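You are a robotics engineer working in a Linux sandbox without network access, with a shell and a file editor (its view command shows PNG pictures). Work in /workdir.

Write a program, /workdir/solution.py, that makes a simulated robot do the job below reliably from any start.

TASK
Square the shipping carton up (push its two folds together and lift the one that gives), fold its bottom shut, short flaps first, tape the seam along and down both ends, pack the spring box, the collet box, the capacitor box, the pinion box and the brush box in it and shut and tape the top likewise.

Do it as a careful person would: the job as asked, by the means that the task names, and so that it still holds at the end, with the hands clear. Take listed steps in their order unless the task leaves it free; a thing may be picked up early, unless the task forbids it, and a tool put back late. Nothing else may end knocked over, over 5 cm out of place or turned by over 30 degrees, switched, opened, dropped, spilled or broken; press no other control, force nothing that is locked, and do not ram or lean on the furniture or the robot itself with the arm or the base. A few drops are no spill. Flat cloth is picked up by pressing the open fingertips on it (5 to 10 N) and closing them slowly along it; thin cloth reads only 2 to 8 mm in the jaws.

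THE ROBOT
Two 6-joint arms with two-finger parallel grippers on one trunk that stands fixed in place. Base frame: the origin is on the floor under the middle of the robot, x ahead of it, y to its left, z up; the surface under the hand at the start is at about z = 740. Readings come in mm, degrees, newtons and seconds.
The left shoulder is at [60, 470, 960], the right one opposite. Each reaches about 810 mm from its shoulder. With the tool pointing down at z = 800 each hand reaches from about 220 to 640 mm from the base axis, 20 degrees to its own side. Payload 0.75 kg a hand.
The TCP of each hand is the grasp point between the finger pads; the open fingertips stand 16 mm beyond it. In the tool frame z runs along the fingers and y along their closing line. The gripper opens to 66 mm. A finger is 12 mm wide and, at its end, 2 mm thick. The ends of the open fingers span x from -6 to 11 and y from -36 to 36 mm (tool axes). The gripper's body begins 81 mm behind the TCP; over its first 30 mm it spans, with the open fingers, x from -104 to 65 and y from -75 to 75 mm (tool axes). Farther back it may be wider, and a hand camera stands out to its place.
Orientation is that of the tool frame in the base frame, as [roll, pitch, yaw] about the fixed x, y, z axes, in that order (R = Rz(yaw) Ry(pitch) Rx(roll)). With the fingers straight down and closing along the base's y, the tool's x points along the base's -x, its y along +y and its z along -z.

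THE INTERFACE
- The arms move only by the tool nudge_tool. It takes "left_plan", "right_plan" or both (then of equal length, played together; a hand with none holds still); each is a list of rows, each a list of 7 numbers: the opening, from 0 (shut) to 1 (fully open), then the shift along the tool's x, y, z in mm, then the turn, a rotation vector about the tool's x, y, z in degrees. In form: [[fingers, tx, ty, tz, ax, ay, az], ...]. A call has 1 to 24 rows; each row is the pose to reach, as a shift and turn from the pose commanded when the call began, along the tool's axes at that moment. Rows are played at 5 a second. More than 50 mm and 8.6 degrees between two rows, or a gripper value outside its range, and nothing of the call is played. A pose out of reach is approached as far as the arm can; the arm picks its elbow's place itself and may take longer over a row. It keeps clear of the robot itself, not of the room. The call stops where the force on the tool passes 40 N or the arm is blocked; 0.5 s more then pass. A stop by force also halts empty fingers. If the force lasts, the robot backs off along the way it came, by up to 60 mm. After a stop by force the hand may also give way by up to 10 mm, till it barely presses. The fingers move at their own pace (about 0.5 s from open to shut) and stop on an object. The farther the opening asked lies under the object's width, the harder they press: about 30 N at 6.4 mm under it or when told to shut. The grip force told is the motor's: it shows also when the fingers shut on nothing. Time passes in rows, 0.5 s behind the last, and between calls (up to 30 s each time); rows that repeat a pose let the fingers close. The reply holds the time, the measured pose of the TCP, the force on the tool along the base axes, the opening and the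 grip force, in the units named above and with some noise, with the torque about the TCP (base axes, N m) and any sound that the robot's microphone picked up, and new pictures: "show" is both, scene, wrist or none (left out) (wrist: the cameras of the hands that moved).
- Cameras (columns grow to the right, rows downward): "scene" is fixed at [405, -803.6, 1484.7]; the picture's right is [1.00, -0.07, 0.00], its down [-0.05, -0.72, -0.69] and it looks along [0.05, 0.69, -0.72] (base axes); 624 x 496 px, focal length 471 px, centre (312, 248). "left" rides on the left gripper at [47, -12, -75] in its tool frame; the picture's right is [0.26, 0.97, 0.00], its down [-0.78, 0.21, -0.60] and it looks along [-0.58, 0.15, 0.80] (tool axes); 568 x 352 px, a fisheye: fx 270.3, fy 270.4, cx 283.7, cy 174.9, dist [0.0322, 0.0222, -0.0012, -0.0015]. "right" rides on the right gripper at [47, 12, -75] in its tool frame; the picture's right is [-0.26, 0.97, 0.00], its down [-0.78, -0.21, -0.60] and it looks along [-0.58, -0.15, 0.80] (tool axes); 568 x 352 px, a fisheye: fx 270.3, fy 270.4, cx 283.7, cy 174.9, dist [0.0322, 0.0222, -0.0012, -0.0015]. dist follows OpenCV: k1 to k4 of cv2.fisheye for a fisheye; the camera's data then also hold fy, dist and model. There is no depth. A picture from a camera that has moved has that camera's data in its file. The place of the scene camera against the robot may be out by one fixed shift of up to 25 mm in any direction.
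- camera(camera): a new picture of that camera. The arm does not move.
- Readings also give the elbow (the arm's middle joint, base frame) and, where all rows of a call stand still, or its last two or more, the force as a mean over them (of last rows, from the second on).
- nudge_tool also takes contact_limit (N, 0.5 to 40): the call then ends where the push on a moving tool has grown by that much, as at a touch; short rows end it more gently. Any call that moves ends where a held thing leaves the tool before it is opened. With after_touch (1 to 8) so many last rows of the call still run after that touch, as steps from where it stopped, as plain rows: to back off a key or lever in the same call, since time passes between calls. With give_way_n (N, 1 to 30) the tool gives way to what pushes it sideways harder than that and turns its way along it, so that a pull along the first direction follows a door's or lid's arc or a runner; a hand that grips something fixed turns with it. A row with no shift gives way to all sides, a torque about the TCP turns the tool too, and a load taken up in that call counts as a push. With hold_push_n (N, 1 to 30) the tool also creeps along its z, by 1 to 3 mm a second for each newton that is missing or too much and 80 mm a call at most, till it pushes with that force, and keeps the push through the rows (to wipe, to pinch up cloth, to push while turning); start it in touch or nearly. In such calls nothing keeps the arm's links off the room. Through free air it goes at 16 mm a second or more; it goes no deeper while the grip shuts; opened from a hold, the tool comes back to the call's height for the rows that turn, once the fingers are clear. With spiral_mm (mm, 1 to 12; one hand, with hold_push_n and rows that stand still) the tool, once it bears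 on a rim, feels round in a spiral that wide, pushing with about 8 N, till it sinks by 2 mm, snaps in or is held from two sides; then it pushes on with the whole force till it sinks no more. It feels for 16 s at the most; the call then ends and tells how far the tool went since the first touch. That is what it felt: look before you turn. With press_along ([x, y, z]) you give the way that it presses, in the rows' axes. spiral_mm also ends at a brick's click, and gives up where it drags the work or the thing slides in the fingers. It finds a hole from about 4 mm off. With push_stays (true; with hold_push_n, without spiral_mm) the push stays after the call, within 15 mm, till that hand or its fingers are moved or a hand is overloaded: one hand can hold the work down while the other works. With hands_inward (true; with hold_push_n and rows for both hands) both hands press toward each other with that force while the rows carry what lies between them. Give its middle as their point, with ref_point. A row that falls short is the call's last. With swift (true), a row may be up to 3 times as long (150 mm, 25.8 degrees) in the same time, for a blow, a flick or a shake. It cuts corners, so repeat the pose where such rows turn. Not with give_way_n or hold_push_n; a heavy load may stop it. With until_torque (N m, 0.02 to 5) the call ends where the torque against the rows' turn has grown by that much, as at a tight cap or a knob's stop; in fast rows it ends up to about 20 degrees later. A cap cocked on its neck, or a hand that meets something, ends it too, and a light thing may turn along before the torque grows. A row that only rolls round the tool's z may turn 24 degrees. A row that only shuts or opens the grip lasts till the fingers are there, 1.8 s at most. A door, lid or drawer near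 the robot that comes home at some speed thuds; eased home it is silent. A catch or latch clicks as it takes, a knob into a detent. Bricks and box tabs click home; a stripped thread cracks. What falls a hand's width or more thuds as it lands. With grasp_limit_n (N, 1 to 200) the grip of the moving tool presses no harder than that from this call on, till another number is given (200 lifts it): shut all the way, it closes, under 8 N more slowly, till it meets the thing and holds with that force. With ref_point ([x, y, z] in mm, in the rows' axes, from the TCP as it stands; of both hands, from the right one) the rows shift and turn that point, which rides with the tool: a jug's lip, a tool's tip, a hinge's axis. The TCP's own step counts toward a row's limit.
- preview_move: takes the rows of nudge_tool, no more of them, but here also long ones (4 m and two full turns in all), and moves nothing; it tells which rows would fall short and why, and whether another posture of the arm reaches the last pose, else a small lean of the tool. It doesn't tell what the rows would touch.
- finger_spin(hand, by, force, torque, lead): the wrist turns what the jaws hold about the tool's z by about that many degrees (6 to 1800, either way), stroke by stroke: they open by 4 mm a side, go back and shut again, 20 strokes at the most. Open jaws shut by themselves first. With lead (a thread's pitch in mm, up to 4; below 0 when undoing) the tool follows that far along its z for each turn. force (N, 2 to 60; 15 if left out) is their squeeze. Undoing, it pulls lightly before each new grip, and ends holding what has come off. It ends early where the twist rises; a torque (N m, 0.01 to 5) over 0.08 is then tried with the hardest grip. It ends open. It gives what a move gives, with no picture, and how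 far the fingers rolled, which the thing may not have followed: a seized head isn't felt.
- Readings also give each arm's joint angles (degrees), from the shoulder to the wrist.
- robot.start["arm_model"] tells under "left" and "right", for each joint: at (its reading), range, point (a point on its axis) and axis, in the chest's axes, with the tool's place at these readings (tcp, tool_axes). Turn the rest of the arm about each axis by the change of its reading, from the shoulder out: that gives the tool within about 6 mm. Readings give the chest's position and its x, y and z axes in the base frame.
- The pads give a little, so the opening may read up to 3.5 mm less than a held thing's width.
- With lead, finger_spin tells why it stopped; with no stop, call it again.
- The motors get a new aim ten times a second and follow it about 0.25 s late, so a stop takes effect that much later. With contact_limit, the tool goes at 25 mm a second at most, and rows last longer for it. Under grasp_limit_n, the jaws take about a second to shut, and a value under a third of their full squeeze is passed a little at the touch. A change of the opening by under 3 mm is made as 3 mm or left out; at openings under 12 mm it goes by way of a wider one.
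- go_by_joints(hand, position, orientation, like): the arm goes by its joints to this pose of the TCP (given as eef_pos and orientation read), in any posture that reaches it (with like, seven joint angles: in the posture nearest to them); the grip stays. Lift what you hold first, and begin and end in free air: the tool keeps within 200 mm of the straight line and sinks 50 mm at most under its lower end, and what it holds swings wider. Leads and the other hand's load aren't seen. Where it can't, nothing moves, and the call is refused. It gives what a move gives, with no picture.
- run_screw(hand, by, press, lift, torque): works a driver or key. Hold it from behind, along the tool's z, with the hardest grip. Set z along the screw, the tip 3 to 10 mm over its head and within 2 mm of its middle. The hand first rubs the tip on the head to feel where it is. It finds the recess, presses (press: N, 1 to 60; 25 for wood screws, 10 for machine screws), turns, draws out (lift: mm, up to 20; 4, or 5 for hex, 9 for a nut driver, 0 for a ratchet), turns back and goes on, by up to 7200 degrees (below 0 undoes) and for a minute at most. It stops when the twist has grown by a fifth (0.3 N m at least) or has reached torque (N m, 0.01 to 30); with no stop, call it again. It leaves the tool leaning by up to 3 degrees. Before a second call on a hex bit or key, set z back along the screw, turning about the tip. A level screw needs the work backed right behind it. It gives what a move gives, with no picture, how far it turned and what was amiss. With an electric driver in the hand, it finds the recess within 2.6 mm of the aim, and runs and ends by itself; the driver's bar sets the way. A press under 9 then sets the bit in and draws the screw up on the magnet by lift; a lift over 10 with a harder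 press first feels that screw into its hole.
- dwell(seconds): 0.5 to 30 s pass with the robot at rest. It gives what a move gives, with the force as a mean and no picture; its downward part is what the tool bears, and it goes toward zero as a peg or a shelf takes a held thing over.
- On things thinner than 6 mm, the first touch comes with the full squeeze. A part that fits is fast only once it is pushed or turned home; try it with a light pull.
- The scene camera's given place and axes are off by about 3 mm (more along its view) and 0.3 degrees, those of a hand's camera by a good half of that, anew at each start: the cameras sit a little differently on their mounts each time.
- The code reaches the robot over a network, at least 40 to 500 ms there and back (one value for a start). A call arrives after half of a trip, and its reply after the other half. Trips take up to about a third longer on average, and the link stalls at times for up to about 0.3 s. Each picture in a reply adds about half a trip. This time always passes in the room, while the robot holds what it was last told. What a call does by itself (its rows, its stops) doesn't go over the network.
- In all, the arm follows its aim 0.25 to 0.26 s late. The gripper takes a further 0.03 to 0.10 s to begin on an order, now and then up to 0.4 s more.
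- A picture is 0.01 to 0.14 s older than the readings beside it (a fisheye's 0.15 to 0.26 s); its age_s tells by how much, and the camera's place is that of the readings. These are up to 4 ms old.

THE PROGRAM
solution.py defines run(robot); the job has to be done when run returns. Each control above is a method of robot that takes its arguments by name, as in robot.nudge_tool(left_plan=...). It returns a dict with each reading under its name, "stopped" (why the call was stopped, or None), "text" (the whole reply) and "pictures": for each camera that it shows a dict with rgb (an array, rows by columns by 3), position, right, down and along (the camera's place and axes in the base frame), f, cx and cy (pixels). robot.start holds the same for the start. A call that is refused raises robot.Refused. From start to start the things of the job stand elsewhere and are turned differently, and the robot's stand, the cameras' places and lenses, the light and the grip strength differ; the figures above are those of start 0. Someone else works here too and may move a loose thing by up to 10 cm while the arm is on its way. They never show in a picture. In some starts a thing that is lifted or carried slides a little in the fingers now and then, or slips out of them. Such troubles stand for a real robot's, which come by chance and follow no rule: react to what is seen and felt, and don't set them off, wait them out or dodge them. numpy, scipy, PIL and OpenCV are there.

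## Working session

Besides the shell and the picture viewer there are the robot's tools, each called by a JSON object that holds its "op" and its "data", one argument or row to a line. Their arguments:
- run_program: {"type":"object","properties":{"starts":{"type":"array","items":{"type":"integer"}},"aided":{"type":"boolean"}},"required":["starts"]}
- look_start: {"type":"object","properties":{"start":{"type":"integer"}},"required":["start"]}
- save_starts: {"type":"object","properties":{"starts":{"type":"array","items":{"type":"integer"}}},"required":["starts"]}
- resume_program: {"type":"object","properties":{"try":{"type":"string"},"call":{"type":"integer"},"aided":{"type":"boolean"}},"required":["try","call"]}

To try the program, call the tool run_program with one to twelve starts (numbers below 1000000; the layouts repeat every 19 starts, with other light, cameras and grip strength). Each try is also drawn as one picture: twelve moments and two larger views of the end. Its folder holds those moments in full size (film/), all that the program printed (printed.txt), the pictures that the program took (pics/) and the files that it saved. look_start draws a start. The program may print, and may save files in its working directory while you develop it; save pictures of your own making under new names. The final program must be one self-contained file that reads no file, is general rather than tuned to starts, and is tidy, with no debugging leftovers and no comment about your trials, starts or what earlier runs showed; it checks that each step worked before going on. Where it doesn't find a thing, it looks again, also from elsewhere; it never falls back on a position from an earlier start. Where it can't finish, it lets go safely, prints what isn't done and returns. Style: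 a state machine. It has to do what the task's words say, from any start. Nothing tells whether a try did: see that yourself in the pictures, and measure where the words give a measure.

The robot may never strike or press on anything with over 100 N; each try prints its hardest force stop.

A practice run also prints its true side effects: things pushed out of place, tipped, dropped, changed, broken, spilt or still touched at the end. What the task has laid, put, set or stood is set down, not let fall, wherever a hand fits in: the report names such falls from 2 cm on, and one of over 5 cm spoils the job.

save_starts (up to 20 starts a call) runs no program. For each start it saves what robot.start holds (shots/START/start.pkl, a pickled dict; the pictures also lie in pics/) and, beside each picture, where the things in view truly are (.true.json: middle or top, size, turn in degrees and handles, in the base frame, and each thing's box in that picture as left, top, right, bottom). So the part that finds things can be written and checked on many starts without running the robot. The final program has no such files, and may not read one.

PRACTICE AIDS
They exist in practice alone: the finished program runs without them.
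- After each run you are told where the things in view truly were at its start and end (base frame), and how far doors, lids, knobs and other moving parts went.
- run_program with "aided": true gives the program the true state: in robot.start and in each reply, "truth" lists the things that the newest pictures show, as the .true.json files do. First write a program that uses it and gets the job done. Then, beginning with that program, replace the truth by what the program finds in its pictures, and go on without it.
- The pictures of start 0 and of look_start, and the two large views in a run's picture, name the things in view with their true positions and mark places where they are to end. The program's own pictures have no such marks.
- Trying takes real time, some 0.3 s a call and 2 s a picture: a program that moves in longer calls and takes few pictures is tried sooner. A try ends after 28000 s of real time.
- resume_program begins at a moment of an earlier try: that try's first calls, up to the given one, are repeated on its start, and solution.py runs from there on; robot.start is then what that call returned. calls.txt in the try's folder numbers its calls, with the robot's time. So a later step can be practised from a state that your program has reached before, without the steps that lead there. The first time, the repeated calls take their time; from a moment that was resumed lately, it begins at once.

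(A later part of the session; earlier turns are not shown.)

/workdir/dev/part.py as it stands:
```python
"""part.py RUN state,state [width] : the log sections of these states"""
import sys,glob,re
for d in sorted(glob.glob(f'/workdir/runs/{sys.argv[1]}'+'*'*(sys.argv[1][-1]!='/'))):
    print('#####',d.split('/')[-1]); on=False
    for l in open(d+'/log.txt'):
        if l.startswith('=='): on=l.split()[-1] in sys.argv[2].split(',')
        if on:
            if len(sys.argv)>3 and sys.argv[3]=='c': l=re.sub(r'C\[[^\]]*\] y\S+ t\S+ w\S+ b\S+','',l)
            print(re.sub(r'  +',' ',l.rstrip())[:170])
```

{"op": "run_program", "data": {
  "starts": [1,4,19,33,34,25,28,29,31,37],
  "aided": true
}}

```text
start 1: the program ran to its end; ended at 2250 s after 838 calls; force stops 0; side effects: none; picture: runs/103_start1/film.png
truly, at the start (base frame, mm): shipping carton middle [499.0, -151.0, 742.0], turned -73.0 degrees; spring box middle [354.0, 261.0, 753.0], turned -102.0 degrees; shipping carton inside top [458.0, -163.0, 818.0], turned -73.0 degrees; collet box middle [385.0, 162.0, 755.0], turned -50.0 degrees; capacitor box middle [387.0, 47.0, 756.0], turned 134.0 degrees; pinion box middle [475.0, 183.0, 758.0], turned 106.0 degrees; brush box middle [551.0, 96.0, 752.0], turned -33.0 degrees; shipping carton left bottom flap middle [410.0, -141.0, 748.0], turned to 0.0 degrees (shut 90.0, open 0.0); shipping carton front bottom flap middle [416.0, -176.0, 742.0], turned to 0.0 degrees (shut 90.0, open 0.0); shipping carton back bottom flap middle [458.0, -319.0, 751.0], turned to 0.0 degrees (shut 90.0, open 0.0); shipping carton left wall middle [489.0, -117.0, 748.0], turned to 2.0 degrees (shut 90.0, open 0.0); shipping carton back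 wall middle [541.0, -295.0, 751.0], turned to 178.0 degrees (shut 90.0, open 0.0); shipping carton left top flap middle [568.0, -94.0, 748.0], turned to 0.0 degrees (shut 90.0, open 0.0); shipping carton front top flap middle [581.0, -127.0, 742.0], turned to 0.0 degrees (shut 90.0, open 0.0); shipping carton back top flap middle [624.0, -270.0, 751.0], turned to 0.0 degrees (shut 90.0, open 0.0)
truly, at the end (base frame, mm): shipping carton middle [494.0, -100.0, 790.0], turned -38.0 degrees; shipping carton inside top [447.0, -160.0, 748.0], turned -38.0 degrees
truly, parts that move: shipping carton left bottom flap turns from 90 (shut) to 0 (open) degrees: 0 at the start, -1.5 to 142.6 on the way, 89.7 at the end; shipping carton front bottom flap turns from 90 (shut) to 0 (open) degrees: 0 at the start, -1.5 to 90.3 on the way, 90 at the end; shipping carton back bottom flap turns from 90 (shut) to 0 (open) degrees: 0 at the start, -5.6 to 90.5 on the way, 90 at the end; shipping carton left wall turns from 90 (shut) to 0 (open) degrees: 2 at the start, 2 to 135 on the way, 89.3 at the end; shipping carton back wall turns from 90 (shut) to 0 (open) degrees: 178 at the start, 45 to 178 on the way, 90.7 at the end; shipping carton left top flap turns from 90 (shut) to 0 (open) degrees: 0 at the start, 0 to 142.5 on the way, 90 at the end; shipping carton front top flap turns from 90 (shut) to 0 (open) degrees: 0 at the start, -88.7 to 90.3 on the way, 90.3 at the end; shipping carton back top flap turns from 90 (shut) to 0 (open) degrees: 0 at the start, -97 to 90.4 on the way, 90.1 at the end
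The carton is packed, shut and taped.
end r=1544 cpu=72

start 4: the program ran to its end; ended at 2200 s after 841 calls; force stops 0; side effects: none; picture: runs/103_start4/film.png
truly, at the start (base frame, mm): shipping carton middle [471.0, -193.0, 742.0], turned -95.0 degrees; spring box middle [531.0, 100.0, 753.0], turned -130.0 degrees; shipping carton inside top [429.0, -190.0, 818.0], turned -95.0 degrees; collet box middle [452.0, 56.0, 755.0], turned 92.0 degrees; capacitor box middle [357.0, 45.0, 756.0], turned 25.0 degrees; pinion box middle [302.0, -48.0, 758.0], turned 63.0 degrees; brush box middle [323.0, 176.0, 752.0], turned -115.0 degrees; shipping carton front bottom flap middle [385.0, -186.0, 742.0], turned to 0.0 degrees (shut 90.0, open 0.0); shipping carton left bottom flap middle [392.0, -151.0, 748.0], turned to 0.0 degrees (shut 90.0, open 0.0); shipping carton back bottom flap middle [373.0, -335.0, 751.0], turned to 0.0 degrees (shut 90.0, open 0.0); shipping carton left wall middle [474.0, -158.0, 748.0], turned to 2.0 degrees (shut 90.0, open 0.0); shipping carton right bottom flap middle [374.0, -371.0, 744.0], turned to -0.0 degrees (shut 90.0, open 0.0); shipping carton back wall middle [459.0, -342.0, 751.0], turned to 178.0 degrees (shut 90.0, open 0.0); shipping carton right wall middle [456.0, -378.0, 744.0], turned to 2.0 degrees (shut 90.0, open 0.0); shipping carton left top flap middle [556.0, -165.0, 748.0], turned to 0.0 degrees (shut 90.0, open 0.0); shipping carton front top flap middle [557.0, -200.0, 742.0], turned to 0.0 degrees (shut 90.0, open 0.0)
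truly, at the end (base frame, mm): shipping carton middle [491.0, -101.0, 790.0], turned -43.0 degrees; shipping carton inside top [439.0, -158.0, 748.0], turned -43.0 degrees; red tape gun middle [469.0, -600.0, 769.0], turned 21.0 degrees
truly, parts that move: shipping carton front bottom flap turns from 90 (shut) to 0 (open) degrees: 0 at the start, -2.4 to 90.3 on the way, 90 at the end; shipping carton left bottom flap turns from 90 (shut) to 0 (open) degrees: 0 at the start, -5 to 142.7 on the way, 89.7 at the end; shipping carton back bottom flap turns from 90 (shut) to 0 (open) degrees: 0 at the start, -5.7 to 90.3 on the way, 90 at the end; shipping carton left wall turns from 90 (shut) to 0 (open) degrees: 2 at the start, 2 to 135 on the way, 88 at the end; shipping carton right bottom flap turns from 90 (shut) to 0 (open) degrees: -0 at the start, -2.9 to 146.1 on the way, 89.7 at the end; shipping carton back wall turns from 90 (shut) to 0 (open) degrees: 178 at the start, 45 to 178 on the way, 92 at the end; shipping carton right wall turns from 90 (shut) to 0 (open) degrees: 2 at the start, 2 to 135 on the way, 88 at the end; shipping carton left top flap turns from 90 (shut) to 0 (open) degrees: 0 at the start, -1.1 to 142.5 on the way, 90 at the end
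The carton is packed, shut and taped.
end r=1582 cpu=71

start 19: the program ran to its end; ended at 2474 s after 997 calls; force stops 0; side effects: none; picture: runs/103_start19/film.png
truly, at the start (base frame, mm): shipping carton middle [422.0, -254.0, 742.0], turned -56.0 degrees; spring box middle [583.0, 19.0, 753.0], turned 175.0 degrees; shipping carton inside top [387.0, -278.0, 818.0], turned -56.0 degrees; collet box middle [509.0, 152.0, 755.0], turned 123.0 degrees; capacitor box middle [377.0, 64.0, 756.0], turned 170.0 degrees; pinion box middle [358.0, 172.0, 758.0], turned -117.0 degrees; brush box middle [491.0, -15.0, 752.0], turned 129.0 degrees; shipping carton left bottom flap middle [334.0, -271.0, 748.0], turned to 0.0 degrees (shut 90.0, open 0.0); shipping carton front bottom flap middle [350.0, -302.0, 742.0], turned to 0.0 degrees (shut 90.0, open 0.0); shipping carton left wall middle [402.0, -225.0, 748.0], turned to 2.0 degrees (shut 90.0, open 0.0); shipping carton back bottom flap middle [433.0, -427.0, 751.0], turned to 0.0 degrees (shut 90.0, open 0.0); shipping carton back wall middle [505.0, -379.0, 751.0], turned to 178.0 degrees (shut 90.0, open 0.0); shipping carton right bottom flap middle [456.0, -454.0, 744.0], turned to -0.0 degrees (shut 90.0, open 0.0); shipping carton left top flap middle [471.0, -179.0, 748.0], turned to 0.0 degrees (shut 90.0, open 0.0); shipping carton front top flap middle [494.0, -206.0, 742.0], turned to 0.0 degrees (shut 90.0, open 0.0); shipping carton right wall middle [524.0, -408.0, 744.0], turned to 2.0 degrees (shut 90.0, open 0.0)
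truly, at the end (base frame, mm): shipping carton middle [505.0, -97.0, 790.0], turned -39.0 degrees; shipping carton inside top [457.0, -157.0, 748.0], turned -39.0 degrees
truly, parts that move: shipping carton left bottom flap turns from 90 (shut) to 0 (open) degrees: 0 at the start, -3.7 to 142.4 on the way, 89.7 at the end; shipping carton front bottom flap turns from 90 (shut) to 0 (open) degrees: 0 at the start, 0 to 90.3 on the way, 90 at the end; shipping carton left wall turns from 90 (shut) to 0 (open) degrees: 2 at the start, 2 to 135 on the way, 89.9 at the end; shipping carton back bottom flap turns from 90 (shut) to 0 (open) degrees: 0 at the start, -4.1 to 90.4 on the way, 90 at the end; shipping carton back wall turns from 90 (shut) to 0 (open) degrees: 178 at the start, 45 to 178 on the way, 90.1 at the end; shipping carton right bottom flap turns from 90 (shut) to 0 (open) degrees: -0 at the start, -3.6 to 141.7 on the way, 89.7 at the end; shipping carton left top flap turns from 90 (shut) to 0 (open) degrees: 0 at the start, 0 to 142.5 on the way, 90.7 at the end; shipping carton front top flap turns from 90 (shut) to 0 (open) degrees: 0 at the start, -89.3 to 90.7 on the way, 90.4 at the end
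!! STOP 481 stopped in row 5 (right hand): the held thing left the tool; the commanded pose is now the measured one
pack: stopped in row 5 (right hand): the held thing left the tool; the commanded pose is now the measured one
tape: the tape does not take
check_tape: the tape is not whole
The carton is packed, shut and taped.
end r=1697 cpu=83

start 33: the program ran to its end; ended at 2214 s after 854 calls; force stops 0; side effects: none; picture: runs/103_start33/film.png
truly, at the start (base frame, mm): spring box middle [302.0, 197.0, 753.0], turned 113.0 degrees; shipping carton inside top [420.0, -36.0, 818.0], turned -97.0 degrees; collet box middle [303.0, 300.0, 755.0], turned -41.0 degrees; capacitor box middle [405.0, 155.0, 756.0], turned -81.0 degrees; pinion box middle [529.0, 182.0, 758.0], turned 48.0 degrees; brush box middle [299.0, 96.0, 752.0], turned 173.0 degrees; shipping carton back bottom flap middle [359.0, -180.0, 751.0], turned to 0.0 degrees (shut 90.0, open 0.0); shipping carton right bottom flap middle [359.0, -215.0, 744.0], turned to -0.0 degrees (shut 90.0, open 0.0); shipping carton front bottom flap middle [376.0, -31.0, 742.0], turned to 0.0 degrees (shut 90.0, open 0.0); shipping carton back wall middle [444.0, -190.0, 751.0], turned to 178.0 degrees (shut 90.0, open 0.0); shipping carton left bottom flap middle [384.0, 4.0, 748.0], turned to 0.0 degrees (shut 90.0, open 0.0); shipping carton right wall middle [440.0, -225.0, 744.0], turned to 2.0 degrees (shut 90.0, open 0.0); shipping carton left wall middle [466.0, -6.0, 748.0], turned to 2.0 degrees (shut 90.0, open 0.0); shipping carton back top flap middle [530.0, -200.0, 751.0], turned to 0.0 degrees (shut 90.0, open 0.0); shipping carton right top flap middle [522.0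, -234.0, 744.0], turned to -0.0 degrees (shut 90.0, open 0.0); shipping carton front top flap middle [547.0, -51.0, 742.0], turned to 0.0 degrees (shut 90.0, open 0.0)
truly, at the end (base frame, mm): shipping carton middle [491.0, -103.0, 790.0], turned -44.0 degrees; shipping carton inside top [438.0, -158.0, 748.0], turned -44.0 degrees
truly, parts that move: shipping carton back bottom flap turns from 90 (shut) to 0 (open) degrees: 0 at the start, -7 to 90.5 on the way, 90 at the end; shipping carton right bottom flap turns from 90 (shut) to 0 (open) degrees: -0 at the start, -3.2 to 141.9 on the way, 89.7 at the end; shipping carton front bottom flap turns from 90 (shut) to 0 (open) degrees: 0 at the start, -0.5 to 90.3 on the way, 90 at the end; shipping carton back wall turns from 90 (shut) to 0 (open) degrees: 178 at the start, 45 to 178 on the way, 91.8 at the end; shipping carton left bottom flap turns from 90 (shut) to 0 (open) degrees: 0 at the start, -6.2 to 142.5 on the way, 89.7 at the end; shipping carton right wall turns from 90 (shut) to 0 (open) degrees: 2 at the start, 2 to 135 on the way, 88.2 at the end; shipping carton left wall turns from 90 (shut) to 0 (open) degrees: 2 at the start, 2 to 135 on the way, 88.2 at the end; shipping carton back top flap turns from 90 (shut) to 0 (open) degrees: 0 at the start, -99.3 to 90.3 on the way, 90.1 at the end
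!! 144 left hand out of reach, approached as far as the arm can: row 1 (row 1: the arm can't take that pose from this posture; short by 0.0 
pack: the fingers have missed the pinion box
The carton is packed, shut and taped.
end r=1492 cpu=72

start 34: the program ran to its end; ended at 2164 s after 913 calls; force stops 0; side effects: sp collets was dropped, not set down; picture: runs/103_start34/film.png
truly, at the start (base frame, mm): spring box middle [331.0, 90.0, 753.0], turned 2.0 degrees; shipping carton inside top [428.0, -155.0, 818.0], turned -75.0 degrees; collet box middle [566.0, 96.0, 755.0], turned 117.0 degrees; capacitor box middle [478.0, 195.0, 756.0], turned -23.0 degrees; pinion box middle [328.0, 183.0, 758.0], turned -26.0 degrees; brush box middle [438.0, 68.0, 752.0], turned 55.0 degrees; shipping carton front bottom flap middle [385.0, -166.0, 742.0], turned to 0.0 degrees (shut 90.0, open 0.0); shipping carton left bottom flap middle [380.0, -131.0, 748.0], turned to 0.0 degrees (shut 90.0, open 0.0); shipping carton back bottom flap middle [424.0, -311.0, 751.0], turned to 0.0 degrees (shut 90.0, open 0.0); shipping carton left wall middle [459.0, -110.0, 748.0], turned to 2.0 degrees (shut 90.0, open 0.0); shipping carton right bottom flap middle [437.0, -344.0, 744.0], turned to -0.0 degrees (shut 90.0, open 0.0); shipping carton back wall middle [507.0, -288.0, 751.0], turned to 178.0 degrees (shut 90.0, open 0.0); shipping carton right wall middle [517.0, -322.0, 744.0], turned to 2.0 degrees (shut 90.0, open 0.0); shipping carton left top flap middle [539.0, -88.0, 748.0], turned to 0.0 degrees (shut 90.0, open 0.0); shipping carton front top flap middle [552.0, -121.0, 742.0], turned to 0.0 degrees (shut 90.0, open 0.0); shipping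 carton back top flap middle [591.0, -266.0, 751.0], turned to 0.0 degrees (shut 90.0, open 0.0)
truly, at the end (base frame, mm): shipping carton middle [485.0, -107.0, 790.0], turned -38.0 degrees; shipping carton inside top [438.0, -167.0, 748.0], turned -38.0 degrees
truly, parts that move: shipping carton front bottom flap turns from 90 (shut) to 0 (open) degrees: 0 at the start, -1.3 to 90.3 on the way, 90 at the end; shipping carton left bottom flap turns from 90 (shut) to 0 (open) degrees: 0 at the start, -1.5 to 143.1 on the way, 89.7 at the end; shipping carton back bottom flap turns from 90 (shut) to 0 (open) degrees: 0 at the start, -10.4 to 90.3 on the way, 90 at the end; shipping carton left wall turns from 90 (shut) to 0 (open) degrees: 2 at the start, 2 to 135 on the way, 89.1 at the end; shipping carton right bottom flap turns from 90 (shut) to 0 (open) degrees: -0 at the start, -2.9 to 145.7 on the way, 89.7 at the end; shipping carton back wall turns from 90 (shut) to 0 (open) degrees: 178 at the start, 45 to 178 on the way, 90.9 at the end; shipping carton right wall turns from 90 (shut) to 0 (open) degrees: 2 at the start, 2 to 135 on the way, 89.1 at the end; shipping carton left top flap turns from 90 (shut) to 0 (open) degrees: 0 at the start, -0.2 to 137.7 on the way, 90 at the end
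!! STOP 599 stopped in row 9 (right hand): the held thing left the tool; the commanded pose is now the measured one
pack: stopped in row 9 (right hand): the held thing left the tool; the commanded pose is now the measured one
The carton is packed, shut and taped.
end r=1506 cpu=90

start 25: the program ran to its end; ended at 2251 s after 998 calls; force stops 0; side effects: none; picture: runs/103_start25/film.png
truly, at the start (base frame, mm): shipping carton middle [468.0, -57.0, 742.0], turned -81.0 degrees; spring box middle [525.0, 141.0, 753.0], turned -42.0 degrees; shipping carton inside top [426.0, -64.0, 818.0], turned -81.0 degrees; collet box middle [333.0, 118.0, 755.0], turned 95.0 degrees; capacitor box middle [486.0, 237.0, 756.0], turned -6.0 degrees; pinion box middle [308.0, 254.0, 758.0], turned 154.0 degrees; brush box middle [421.0, 142.0, 752.0], turned 155.0 degrees; shipping carton front bottom flap middle [382.0, -71.0, 742.0], turned to 0.0 degrees (shut 90.0, open 0.0); shipping carton left bottom flap middle [381.0, -35.0, 748.0], turned to 0.0 degrees (shut 90.0, open 0.0); shipping carton back bottom flap middle [406.0, -219.0, 751.0], turned to 0.0 degrees (shut 90.0, open 0.0); shipping carton left wall middle [462.0, -22.0, 748.0], turned to 2.0 degrees (shut 90.0, open 0.0); shipping carton back wall middle [491.0, -205.0, 751.0], turned to 178.0 degrees (shut 90.0, open 0.0); shipping carton left top flap middle [544.0, -10.0, 748.0], turned to 0.0 degrees (shut 90.0, open 0.0); shipping carton front top flap middle [553.0, -44.0, 742.0], turned to 0.0 degrees (shut 90.0, open 0.0); shipping carton back top flap middle [576.0, -192.0, 751.0], turned to 0.0 degrees (shut 90.0, open 0.0)
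truly, at the end (base frame, mm): shipping carton middle [498.0, -90.0, 790.0], turned -41.0 degrees; shipping carton inside top [448.0, -148.0, 748.0], turned -41.0 degrees
truly, parts that move: shipping carton front bottom flap turns from 90 (shut) to 0 (open) degrees: 0 at the start, -1.5 to 90.3 on the way, 90 at the end; shipping carton left bottom flap turns from 90 (shut) to 0 (open) degrees: 0 at the start, -1.6 to 143 on the way, 89.7 at the end; shipping carton back bottom flap turns from 90 (shut) to 0 (open) degrees: 0 at the start, -6.1 to 90.4 on the way, 90 at the end; shipping carton left wall turns from 90 (shut) to 0 (open) degrees: 2 at the start, 2 to 135 on the way, 88.3 at the end; shipping carton back wall turns from 90 (shut) to 0 (open) degrees: 178 at the start, 45 to 178 on the way, 91.7 at the end; shipping carton left top flap turns from 90 (shut) to 0 (open) degrees: 0 at the start, -1.8 to 142.5 on the way, 90 at the end; shipping carton front top flap turns from 90 (shut) to 0 (open) degrees: 0 at the start, -90 to 90.5 on the way, 90.3 at the end; shipping carton back top flap turns from 90 (shut) to 0 (open) degrees: 0 at the start, -105.6 to 90.3 on the way, 90.1 at the end
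!! STOP 460 stopped in row 9 (left hand): the held thing left the tool; the commanded pose is now the measured one
pack: stopped in row 9 (left hand): the held thing left the tool; the commanded pose is now the measured one
tape: the tape does not take
check_tape: the tape is not whole
The carton is packed, shut and taped.
end r=1639 cpu=81

start 28: the program ran to its end; ended at 2053 s after 824 calls; force stops 0; side effects: none; picture: runs/103_start28/film.png
truly, at the start (base frame, mm): shipping carton middle [452.0, -83.0, 742.0], turned -93.0 degrees; spring box middle [281.0, 104.0, 753.0], turned -96.0 degrees; shipping carton inside top [410.0, -80.0, 818.0], turned -93.0 degrees; collet box middle [344.0, 268.0, 755.0], turned 63.0 degrees; capacitor box middle [580.0, 114.0, 756.0], turned 108.0 degrees; pinion box middle [502.0, 182.0, 758.0], turned -7.0 degrees; brush box middle [401.0, 152.0, 752.0], turned 77.0 degrees; shipping carton front bottom flap middle [366.0, -78.0, 742.0], turned to 0.0 degrees (shut 90.0, open 0.0); shipping carton left bottom flap middle [372.0, -43.0, 748.0], turned to 0.0 degrees (shut 90.0, open 0.0); shipping carton back bottom flap middle [357.0, -227.0, 751.0], turned to 0.0 degrees (shut 90.0, open 0.0); shipping carton left wall middle [454.0, -48.0, 748.0], turned to 2.0 degrees (shut 90.0, open 0.0); shipping carton back wall middle [443.0, -232.0, 751.0], turned to 178.0 degrees (shut 90.0, open 0.0); shipping carton left top flap middle [537.0, -53.0, 748.0], turned to 0.0 degrees (shut 90.0, open 0.0); shipping carton front top flap middle [538.0, -88.0, 742.0], turned to 0.0 degrees (shut 90.0, open 0.0); shipping carton back top flap middle [529.0, -238.0, 751.0], turned to 0.0 degrees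 (shut 90.0, open 0.0)
truly, at the end (base frame, mm): shipping carton middle [472.0, -89.0, 790.0], turned -34.0 degrees; shipping carton inside top [428.0, -153.0, 748.0], turned -34.0 degrees
truly, parts that move: shipping carton front bottom flap turns from 90 (shut) to 0 (open) degrees: 0 at the start, -3.6 to 90.3 on the way, 90 at the end; shipping carton left bottom flap turns from 90 (shut) to 0 (open) degrees: 0 at the start, 0 to 142.8 on the way, 89.7 at the end; shipping carton back bottom flap turns from 90 (shut) to 0 (open) degrees: 0 at the start, -7.5 to 90.3 on the way, 90 at the end; shipping carton left wall turns from 90 (shut) to 0 (open) degrees: 2 at the start, 2 to 130.6 on the way, 89 at the end; shipping carton back wall turns from 90 (shut) to 0 (open) degrees: 178 at the start, 49.4 to 178 on the way, 91 at the end; shipping carton left top flap turns from 90 (shut) to 0 (open) degrees: 0 at the start, -2.9 to 142.6 on the way, 90 at the end; shipping carton front top flap turns from 90 (shut) to 0 (open) degrees: 0 at the start, -110.3 to 90.3 on the way, 90.3 at the end; shipping carton back top flap turns from 90 (shut) to 0 (open) degrees: 0 at the start, -95.4 to 90.4 on the way, 90.1 at the end
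The carton is packed, shut and taped.
end r=1376 cpu=69

start 29: the program ran to its end; ended at 550 s after 223 calls; force stops 0; side effects: none; picture: runs/103_start29/film.png
truly, at the start (base frame, mm): spring box middle [365.0, 93.0, 753.0], turned -57.0 degrees; shipping carton inside top [430.0, -108.0, 818.0], turned -86.0 degrees; collet box middle [280.0, 202.0, 755.0], turned -97.0 degrees; capacitor box middle [364.0, 192.0, 756.0], turned -81.0 degrees; pinion box middle [465.0, 216.0, 758.0], turned 149.0 degrees; brush box middle [577.0, 66.0, 752.0], turned 164.0 degrees; shipping carton left bottom flap middle [387.0, -76.0, 748.0], turned to 0.0 degrees (shut 90.0, open 0.0); shipping carton front bottom flap middle [385.0, -111.0, 742.0], turned to 0.0 degrees (shut 90.0, open 0.0); shipping carton back bottom flap middle [395.0, -261.0, 751.0], turned to 0.0 degrees (shut 90.0, open 0.0); shipping carton left wall middle [469.0, -70.0, 748.0], turned to 2.0 degrees (shut 90.0, open 0.0); shipping carton right bottom flap middle [401.0, -295.0, 744.0], turned to -0.0 degrees (shut 90.0, open 0.0); shipping carton back wall middle [481.0, -255.0, 751.0], turned to 178.0 degrees (shut 90.0, open 0.0); shipping carton right wall middle [484.0, -290.0, 744.0], turned to 2.0 degrees (shut 90.0, open 0.0); shipping carton left top flap middle [551.0, -65.0, 748.0], turned to 0.0 degrees (shut 90.0, open 0.0); shipping carton front top flap middle [558.0, -100.0, 742.0], turned to 0.0 degrees (shut 90.0, open 0.0); shipping carton back top flap middle [568.0, -249.0, 751.0], turned to 0.0 degrees (shut 90.0, open 0.0)
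truly, at the end (base frame, mm): shipping carton middle [373.0, -177.0, 864.0], turned -53.0 degrees; shipping carton inside top [434.0, -130.0, 906.0], turned -53.0 degrees; collet box middle [280.0, 202.0, 755.0], turned -97.0 degrees; capacitor box middle [364.0, 192.0, 756.0], turned -81.0 degrees; pinion box middle [465.0, 216.0, 758.0], turned 149.0 degrees; brush box middle [577.0, 66.0, 752.0], turned 164.0 degrees; shipping carton front bottom flap middle [372.0, -177.0, 950.0], turned to -1.3 degrees (shut 90.0, open 0.0); shipping carton right bottom flap middle [514.0, -244.0, 946.0], turned to -0.0 degrees (shut 90.0, open 0.0)
truly, parts that move: shipping carton left bottom flap turns from 90 (shut) to 0 (open) degrees: 0 at the start, 0 to 0 on the way, -0 at the end; shipping carton front bottom flap turns from 90 (shut) to 0 (open) degrees: 0 at the start, -2.6 to 0.3 on the way, -1.3 at the end; shipping carton back bottom flap turns from 90 (shut) to 0 (open) degrees: 0 at the start, -14.4 to 0.4 on the way, -7.8 at the end; shipping carton left wall turns from 90 (shut) to 0 (open) degrees: 2 at the start, 2 to 121 on the way, 68.1 at the end; shipping carton right bottom flap turns from 90 (shut) to 0 (open) degrees: -0 at the start, -0 to -0 on the way, -0 at the end; shipping carton back wall turns from 90 (shut) to 0 (open) degrees: 178 at the start, 59 to 178 on the way, 111.9 at the end; shipping carton right wall turns from 90 (shut) to 0 (open) degrees: 2 at the start, 2 to 121 on the way, 68.1 at the end; shipping carton left top flap turns from 90 (shut) to 0 (open) degrees: 0 at the start, -0.8 to 0 on the way, -0.7 at the end
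square_up: the right arm finds no way to do that there
square_up: the right arm finds no way to do that there
square_up: the right arm finds no way to do that there
square_up: the right arm finds no way to do that there
square_up: the right arm finds no way to do that there
Giving up at 'square_up': the bottom is not shut and taped; the spring box is not packed; the collet box is not packed; the capacitor box is
end r=359 cpu=27

start 31: the program ran to its end; ended at 2219 s after 963 calls; force stops 0; side effects: none; picture: runs/103_start31/film.png
truly, at the start (base frame, mm): shipping carton middle [449.0, -268.0, 742.0], turned -82.0 degrees; spring box middle [457.0, 69.0, 753.0], turned 81.0 degrees; shipping carton inside top [407.0, -275.0, 818.0], turned -82.0 degrees; collet box middle [375.0, 127.0, 755.0], turned -21.0 degrees; capacitor box middle [316.0, 30.0, 756.0], turned 90.0 degrees; pinion box middle [400.0, -22.0, 758.0], turned 121.0 degrees; brush box middle [567.0, -12.0, 752.0], turned 170.0 degrees; shipping carton back wall middle [470.0, -417.0, 751.0], turned to 178.0 degrees (shut 90.0, open 0.0); shipping carton back bottom flap middle [385.0, -429.0, 751.0], turned to 0.0 degrees (shut 90.0, open 0.0); shipping carton back top flap middle [556.0, -404.0, 751.0], turned to 0.0 degrees (shut 90.0, open 0.0); shipping carton front bottom flap middle [363.0, -281.0, 742.0], turned to 0.0 degrees (shut 90.0, open 0.0); shipping carton left wall middle [444.0, -234.0, 748.0], turned to 2.0 degrees (shut 90.0, open 0.0); shipping carton left bottom flap middle [362.0, -246.0, 748.0], turned to 0.0 degrees (shut 90.0, open 0.0); shipping carton front top flap middle [534.0, -256.0, 742.0], turned to 0.0 degrees (shut 90.0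, open 0.0); shipping carton left top flap middle [525.0, -222.0, 748.0], turned to 0.0 degrees (shut 90.0, open 0.0); red tape gun middle [676.0, -638.0, 769.0], turned 2.0 degrees
truly, at the end (base frame, mm): shipping carton middle [493.0, -102.0, 790.0], turned -42.0 degrees; shipping carton inside top [442.0, -159.0, 748.0], turned -42.0 degrees
truly, parts that move: shipping carton back wall turns from 90 (shut) to 0 (open) degrees: 178 at the start, 45 to 178 on the way, 92.5 at the end; shipping carton back bottom flap turns from 90 (shut) to 0 (open) degrees: 0 at the start, -9.4 to 90.9 on the way, 90 at the end; shipping carton back top flap turns from 90 (shut) to 0 (open) degrees: 0 at the start, -98.6 to 90.3 on the way, 90 at the end; shipping carton front bottom flap turns from 90 (shut) to 0 (open) degrees: 0 at the start, -2.6 to 90.3 on the way, 90 at the end; shipping carton left wall turns from 90 (shut) to 0 (open) degrees: 2 at the start, 2 to 135 on the way, 87.5 at the end; shipping carton left bottom flap turns from 90 (shut) to 0 (open) degrees: 0 at the start, -6.2 to 142.5 on the way, 89.7 at the end; shipping carton front top flap turns from 90 (shut) to 0 (open) degrees: 0 at the start, -110.4 to 90.3 on the way, 90.3 at the end; shipping carton left top flap turns from 90 (shut) to 0 (open) degrees: 0 at the start, -2.5 to 142.5 on the way, 90 at the end
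clear: the fingers have missed the capacitor box
solution.py:2064: UserWarning: Optimal rotation is not uniquely or poorly defined for the given sets of vectors.
  A, B = np.array(A), np.array(B); R = Rotation.align_vectors(B - B.mean(0), A - A.mean(0))[0].as_matrix(); p = B.mean(0) - R @ A.mean(0)
tape: the tape gun has not tipped against the hand
The carton is packed, shut and taped.
end r=1544 cpu=79

start 37: the program ran to its end; ended at 417 s after 154 calls; force stops 0; side effects: none; picture: runs/103_start37/film.png
truly, at the start (base frame, mm): shipping carton middle [463.0, -45.0, 742.0], turned -90.0 degrees; spring box middle [440.0, 269.0, 753.0], turned -82.0 degrees; shipping carton inside top [421.0, -45.0, 818.0], turned -90.0 degrees; collet box middle [370.0, 283.0, 755.0], turned -106.0 degrees; capacitor box middle [462.0, 148.0, 756.0], turned -169.0 degrees; pinion box middle [515.0, 281.0, 758.0], turned -7.0 degrees; brush box middle [593.0, 277.0, 752.0], turned 98.0 degrees; shipping carton left bottom flap middle [381.0, -9.0, 748.0], turned to 0.0 degrees (shut 90.0, open 0.0); shipping carton front bottom flap middle [377.0, -44.0, 742.0], turned to 0.0 degrees (shut 90.0, open 0.0); shipping carton left wall middle [463.0, -10.0, 748.0], turned to 2.0 degrees (shut 90.0, open 0.0); shipping carton back bottom flap middle [376.0, -194.0, 751.0], turned to 0.0 degrees (shut 90.0, open 0.0); shipping carton back wall middle [462.0, -195.0, 751.0], turned to 178.0 degrees (shut 90.0, open 0.0); shipping carton left top flap middle [546.0, -10.0, 748.0], turned to 0.0 degrees (shut 90.0, open 0.0); shipping carton front top flap middle [550.0, -45.0, 742.0], turned to 0.0 degrees (shut 90.0, open 0.0); shipping carton back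 top flap middle [549.0, -195.0, 751.0], turned to 0.0 degrees (shut 90.0, open 0.0)
truly, at the end (base frame, mm): shipping carton middle [376.0, -195.0, 864.0], turned -44.0 degrees; spring box middle [440.0, 269.0, 753.0], turned -82.0 degrees; shipping carton inside top [429.0, -140.0, 906.0], turned -44.0 degrees; collet box middle [370.0, 283.0, 755.0], turned -106.0 degrees; capacitor box middle [361.0, 199.0, 756.0], turned -119.0 degrees; pinion box middle [515.0, 281.0, 758.0], turned -7.0 degrees; brush box middle [593.0, 277.0, 752.0], turned 98.0 degrees; shipping carton front bottom flap middle [376.0, -195.0, 950.0], turned to 0.3 degrees (shut 90.0, open 0.0)
truly, parts that move: shipping carton left bottom flap turns from 90 (shut) to 0 (open) degrees: 0 at the start, 0 to 0 on the way, 0 at the end; shipping carton front bottom flap turns from 90 (shut) to 0 (open) degrees: 0 at the start, 0 to 0.3 on the way, 0.3 at the end; shipping carton left wall turns from 90 (shut) to 0 (open) degrees: 2 at the start, 2 to 126.9 on the way, 72.6 at the end; shipping carton back bottom flap turns from 90 (shut) to 0 (open) degrees: 0 at the start, -13.3 to 0 on the way, -7.5 at the end; shipping carton back wall turns from 90 (shut) to 0 (open) degrees: 178 at the start, 53.1 to 178 on the way, 107.4 at the end; shipping carton left top flap turns from 90 (shut) to 0 (open) degrees: 0 at the start, 0 to 0 on the way, 0 at the end; shipping carton front top flap turns from 90 (shut) to 0 (open) degrees: 0 at the start, 0 to 1.8 on the way, 1.8 at the end; shipping carton back top flap turns from 90 (shut) to 0 (open) degrees: 0 at the start, -0.4 to 0 on the way, -0.4 at the end
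square_up: the right arm finds no way to do that there
square_up: the right arm finds no way to do that there
square_up: the right arm finds no way to do that there
square_up: the right arm finds no way to do that there
square_up: the right arm finds no way to do that there
Giving up at 'square_up': the bottom is not shut and taped; the spring box is not packed; the collet box is not packed; the capacitor box is
end r=252 cpu=11
```

```bash
cd /workdir && wc -l src/*.py && ls runs | tail -15 && python dev/part.py 103_start29/ square_up,place | cut -c1-220 | head -120
```

```text
   132 src/10_geometry.py
   124 src/15_things.py
   368 src/20_arms.py
   470 src/30_vision.py
   935 src/40_job.py
  2029 total
101_start33
101_start34
101_start36
101_start4
102_start11
103_start1
103_start19
103_start25
103_start28
103_start29
103_start31
103_start33
103_start34
103_start37
103_start4
##### 
== #88 t=219 r=143 place
 locate 0.98 d[0 1 0] y-0 w-1 b-1/-0/2/2 C[ 462 -155 815] y-87 t0 w72 b-0/0/-0/0
#92 (1, 45, 20, -55, 1) r[-1 -1 0]o66
#93 around r[ 0 -1 1]o66
#95 pinched r[ 2 -3 -1]o2 C[ 416 -153 862] y-88 t30 w62 b-0/-14/-0/0
#96 carried r[ 3 -1 8]o2 C[ 454 -158 873] y-54 t7 w69 b-0/-4/-0/0
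 carton 0.90 d[3 4 0] y-1 w0 b-2/3/2/-3 C[ 448 -161 864] y-53 t0 w68 b-0/-8/-0/0
== #105 t=259 r=170 square_up
square_up: the right arm finds no way to do that there
== #111 t=283 r=181 place
 locate 0.96 d[2 4 0] y-1 w-0 b-3/3/-4/-1 C[ 448 -161 864] y-53 t0 w68 b-0/-8/-0/0
#116 (3, 0, 0, 0, 1) r[ 0 -2 1]o66 C[ 448 -161 864] y-53 t0 w68 b-0/-8/-0/0
#117 around r[ 1 -1 2]o66
#119 pinched r[ 0 -1 1]o2 C[ 451 -159 864] y-53 t0 w68 b-0/-8/-0/-2
#120 carried r[0 0 0]o2 C[ 445 -160 868] y-52 t1 w68 b-0/-8/-0/-2
 carton 0.87 d[3 4 0] y-0 w0 b-2/2/1/-2 C[ 444 -160 864] y-52 t0 w68 b-0/-8/-0/-1
== #128 t=312 r=207 square_up
square_up: the right arm finds no way to do that there
== #134 t=338 r=218 place
 locate 0.93 d[1 3 0] y-0 w0 b-3/3/-4/-1 C[ 444 -160 864] y-52 t0 w68 b-0/-8/-0/-1
#139 (3, 0, 0, 0, 1) r[ 0 -2 1]o66 C[ 444 -160 864] y-52 t0 w68 b-0/-8/-0/-1
#140 around r[ 0 -1 1]o66
#142 pinched r[ 0 -1 0]o2 C[ 447 -158 864] y-52 t0 w68 b-0/-8/-0/-3
#143 carried r[0 0 0]o2 C[ 445 -161 869] y-53 t1 w68 b-0/-8/-0/-2
 carton 0.88 d[3 3 0] y-0 w0 b-2/2/1/-2 C[ 445 -160 864] y-53 t0 w68 b-0/-8/-0/-1 3s
== #151 t=368 r=243 square_up
square_up: the right arm finds no way to do that there
== #157 t=393 r=254 place
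 locate 0.92 d[2 3 0] y-1 w0 b-2/2/-2/1 C[ 445 -160 864] y-53 t0 w68 b-0/-8/-0/-1
#162 (3, 0, 0, 0, 1) r[ 0 -2 0]o66 C[ 445 -160 864] y-53 t0 w68 b-0/-8/-0/-1
#163 around r[ 1 -1 2]o66
#165 pinched r[ 0 -1 0]o2 C[ 447 -159 865] y-53 t0 w68 b-0/-8/-0/-2
#166 carried r[ 0 -1 1]o2 C[ 445 -161 870] y-53 t1 w68 b-0/-8/-0/-2
 carton 0.87 d[3 4 0] y-1 w0 b-2/2/1/-2 C[ 445 -161 864] y-53 t0 w68 b-0/-8/-0/-1 3s
== #174 t=423 r=279 square_up
square_up: the right arm finds no way to do that there
== #180 t=449 r=291 place
 locate 0.94 d[2 4 0] y-1 w0 b-3/2/-2/1 C[ 445 -161 864] y-53 t0 w68 b-0/-8/-0/-1
#185 (3, 0, 0, 0, 1) r[-1 -2 1]o66 C[ 445 -161 864] y-53 t0 w68 b-0/-8/-0/-1
#186 around r[0 0 2]o66
#188 pinched r[-1 -1 0]o2 C[ 447 -160 864] y-53 t0 w68 b-0/-8/-0/-2
#189 carried r[-1 0 1]o2 C[ 444 -161 869] y-52 t1 w68 b-0/-8/-0/-2
 carton 0.89 d[3 3 0] y-1 w0 b-2/2/1/-2 C[ 445 -161 864] y-52 t0 w68 b-0/-8/-0/-1
== #197 t=478 r=315 square_up
square_up: the right arm finds no way to do that there
== #203 t=503 r=327 place
 locate 0.94 d[1 4 0] y-1 w0 b-2/2/-2/0 C[ 445 -161 864] y-52 t0 w68 b-0/-8/-0/-1
#208 (3, 0, 0, 0, 1) r[ 1 -3 1]o66 C[ 445 -161 864] y-52 t0 w68 b-0/-8/-0/-1
#209 around r[ 2 -1 1]o66
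#211 pinched r[ 1 -2 0]o2 C[ 448 -158 865] y-52 t1 w68 b-0/-8/-0/-2
#212 carried r[ 0 -1 1]o2 C[ 444 -160 871] y-52 t1 w68 b-0/-8/-0/-2
 carton 0.90 d[3 4 0] y-1 w0 b-2/2/1/-2 C[ 446 -159 864] y-52 t0 w68 b-0/-8/-0/-1 3s
Giving up at 'square_up': the bottom is not shut and taped; the spring box is not packed; the collet box is not packed; the capacitor box is not packed; the pinion box is
end r=359 cpu=27
```

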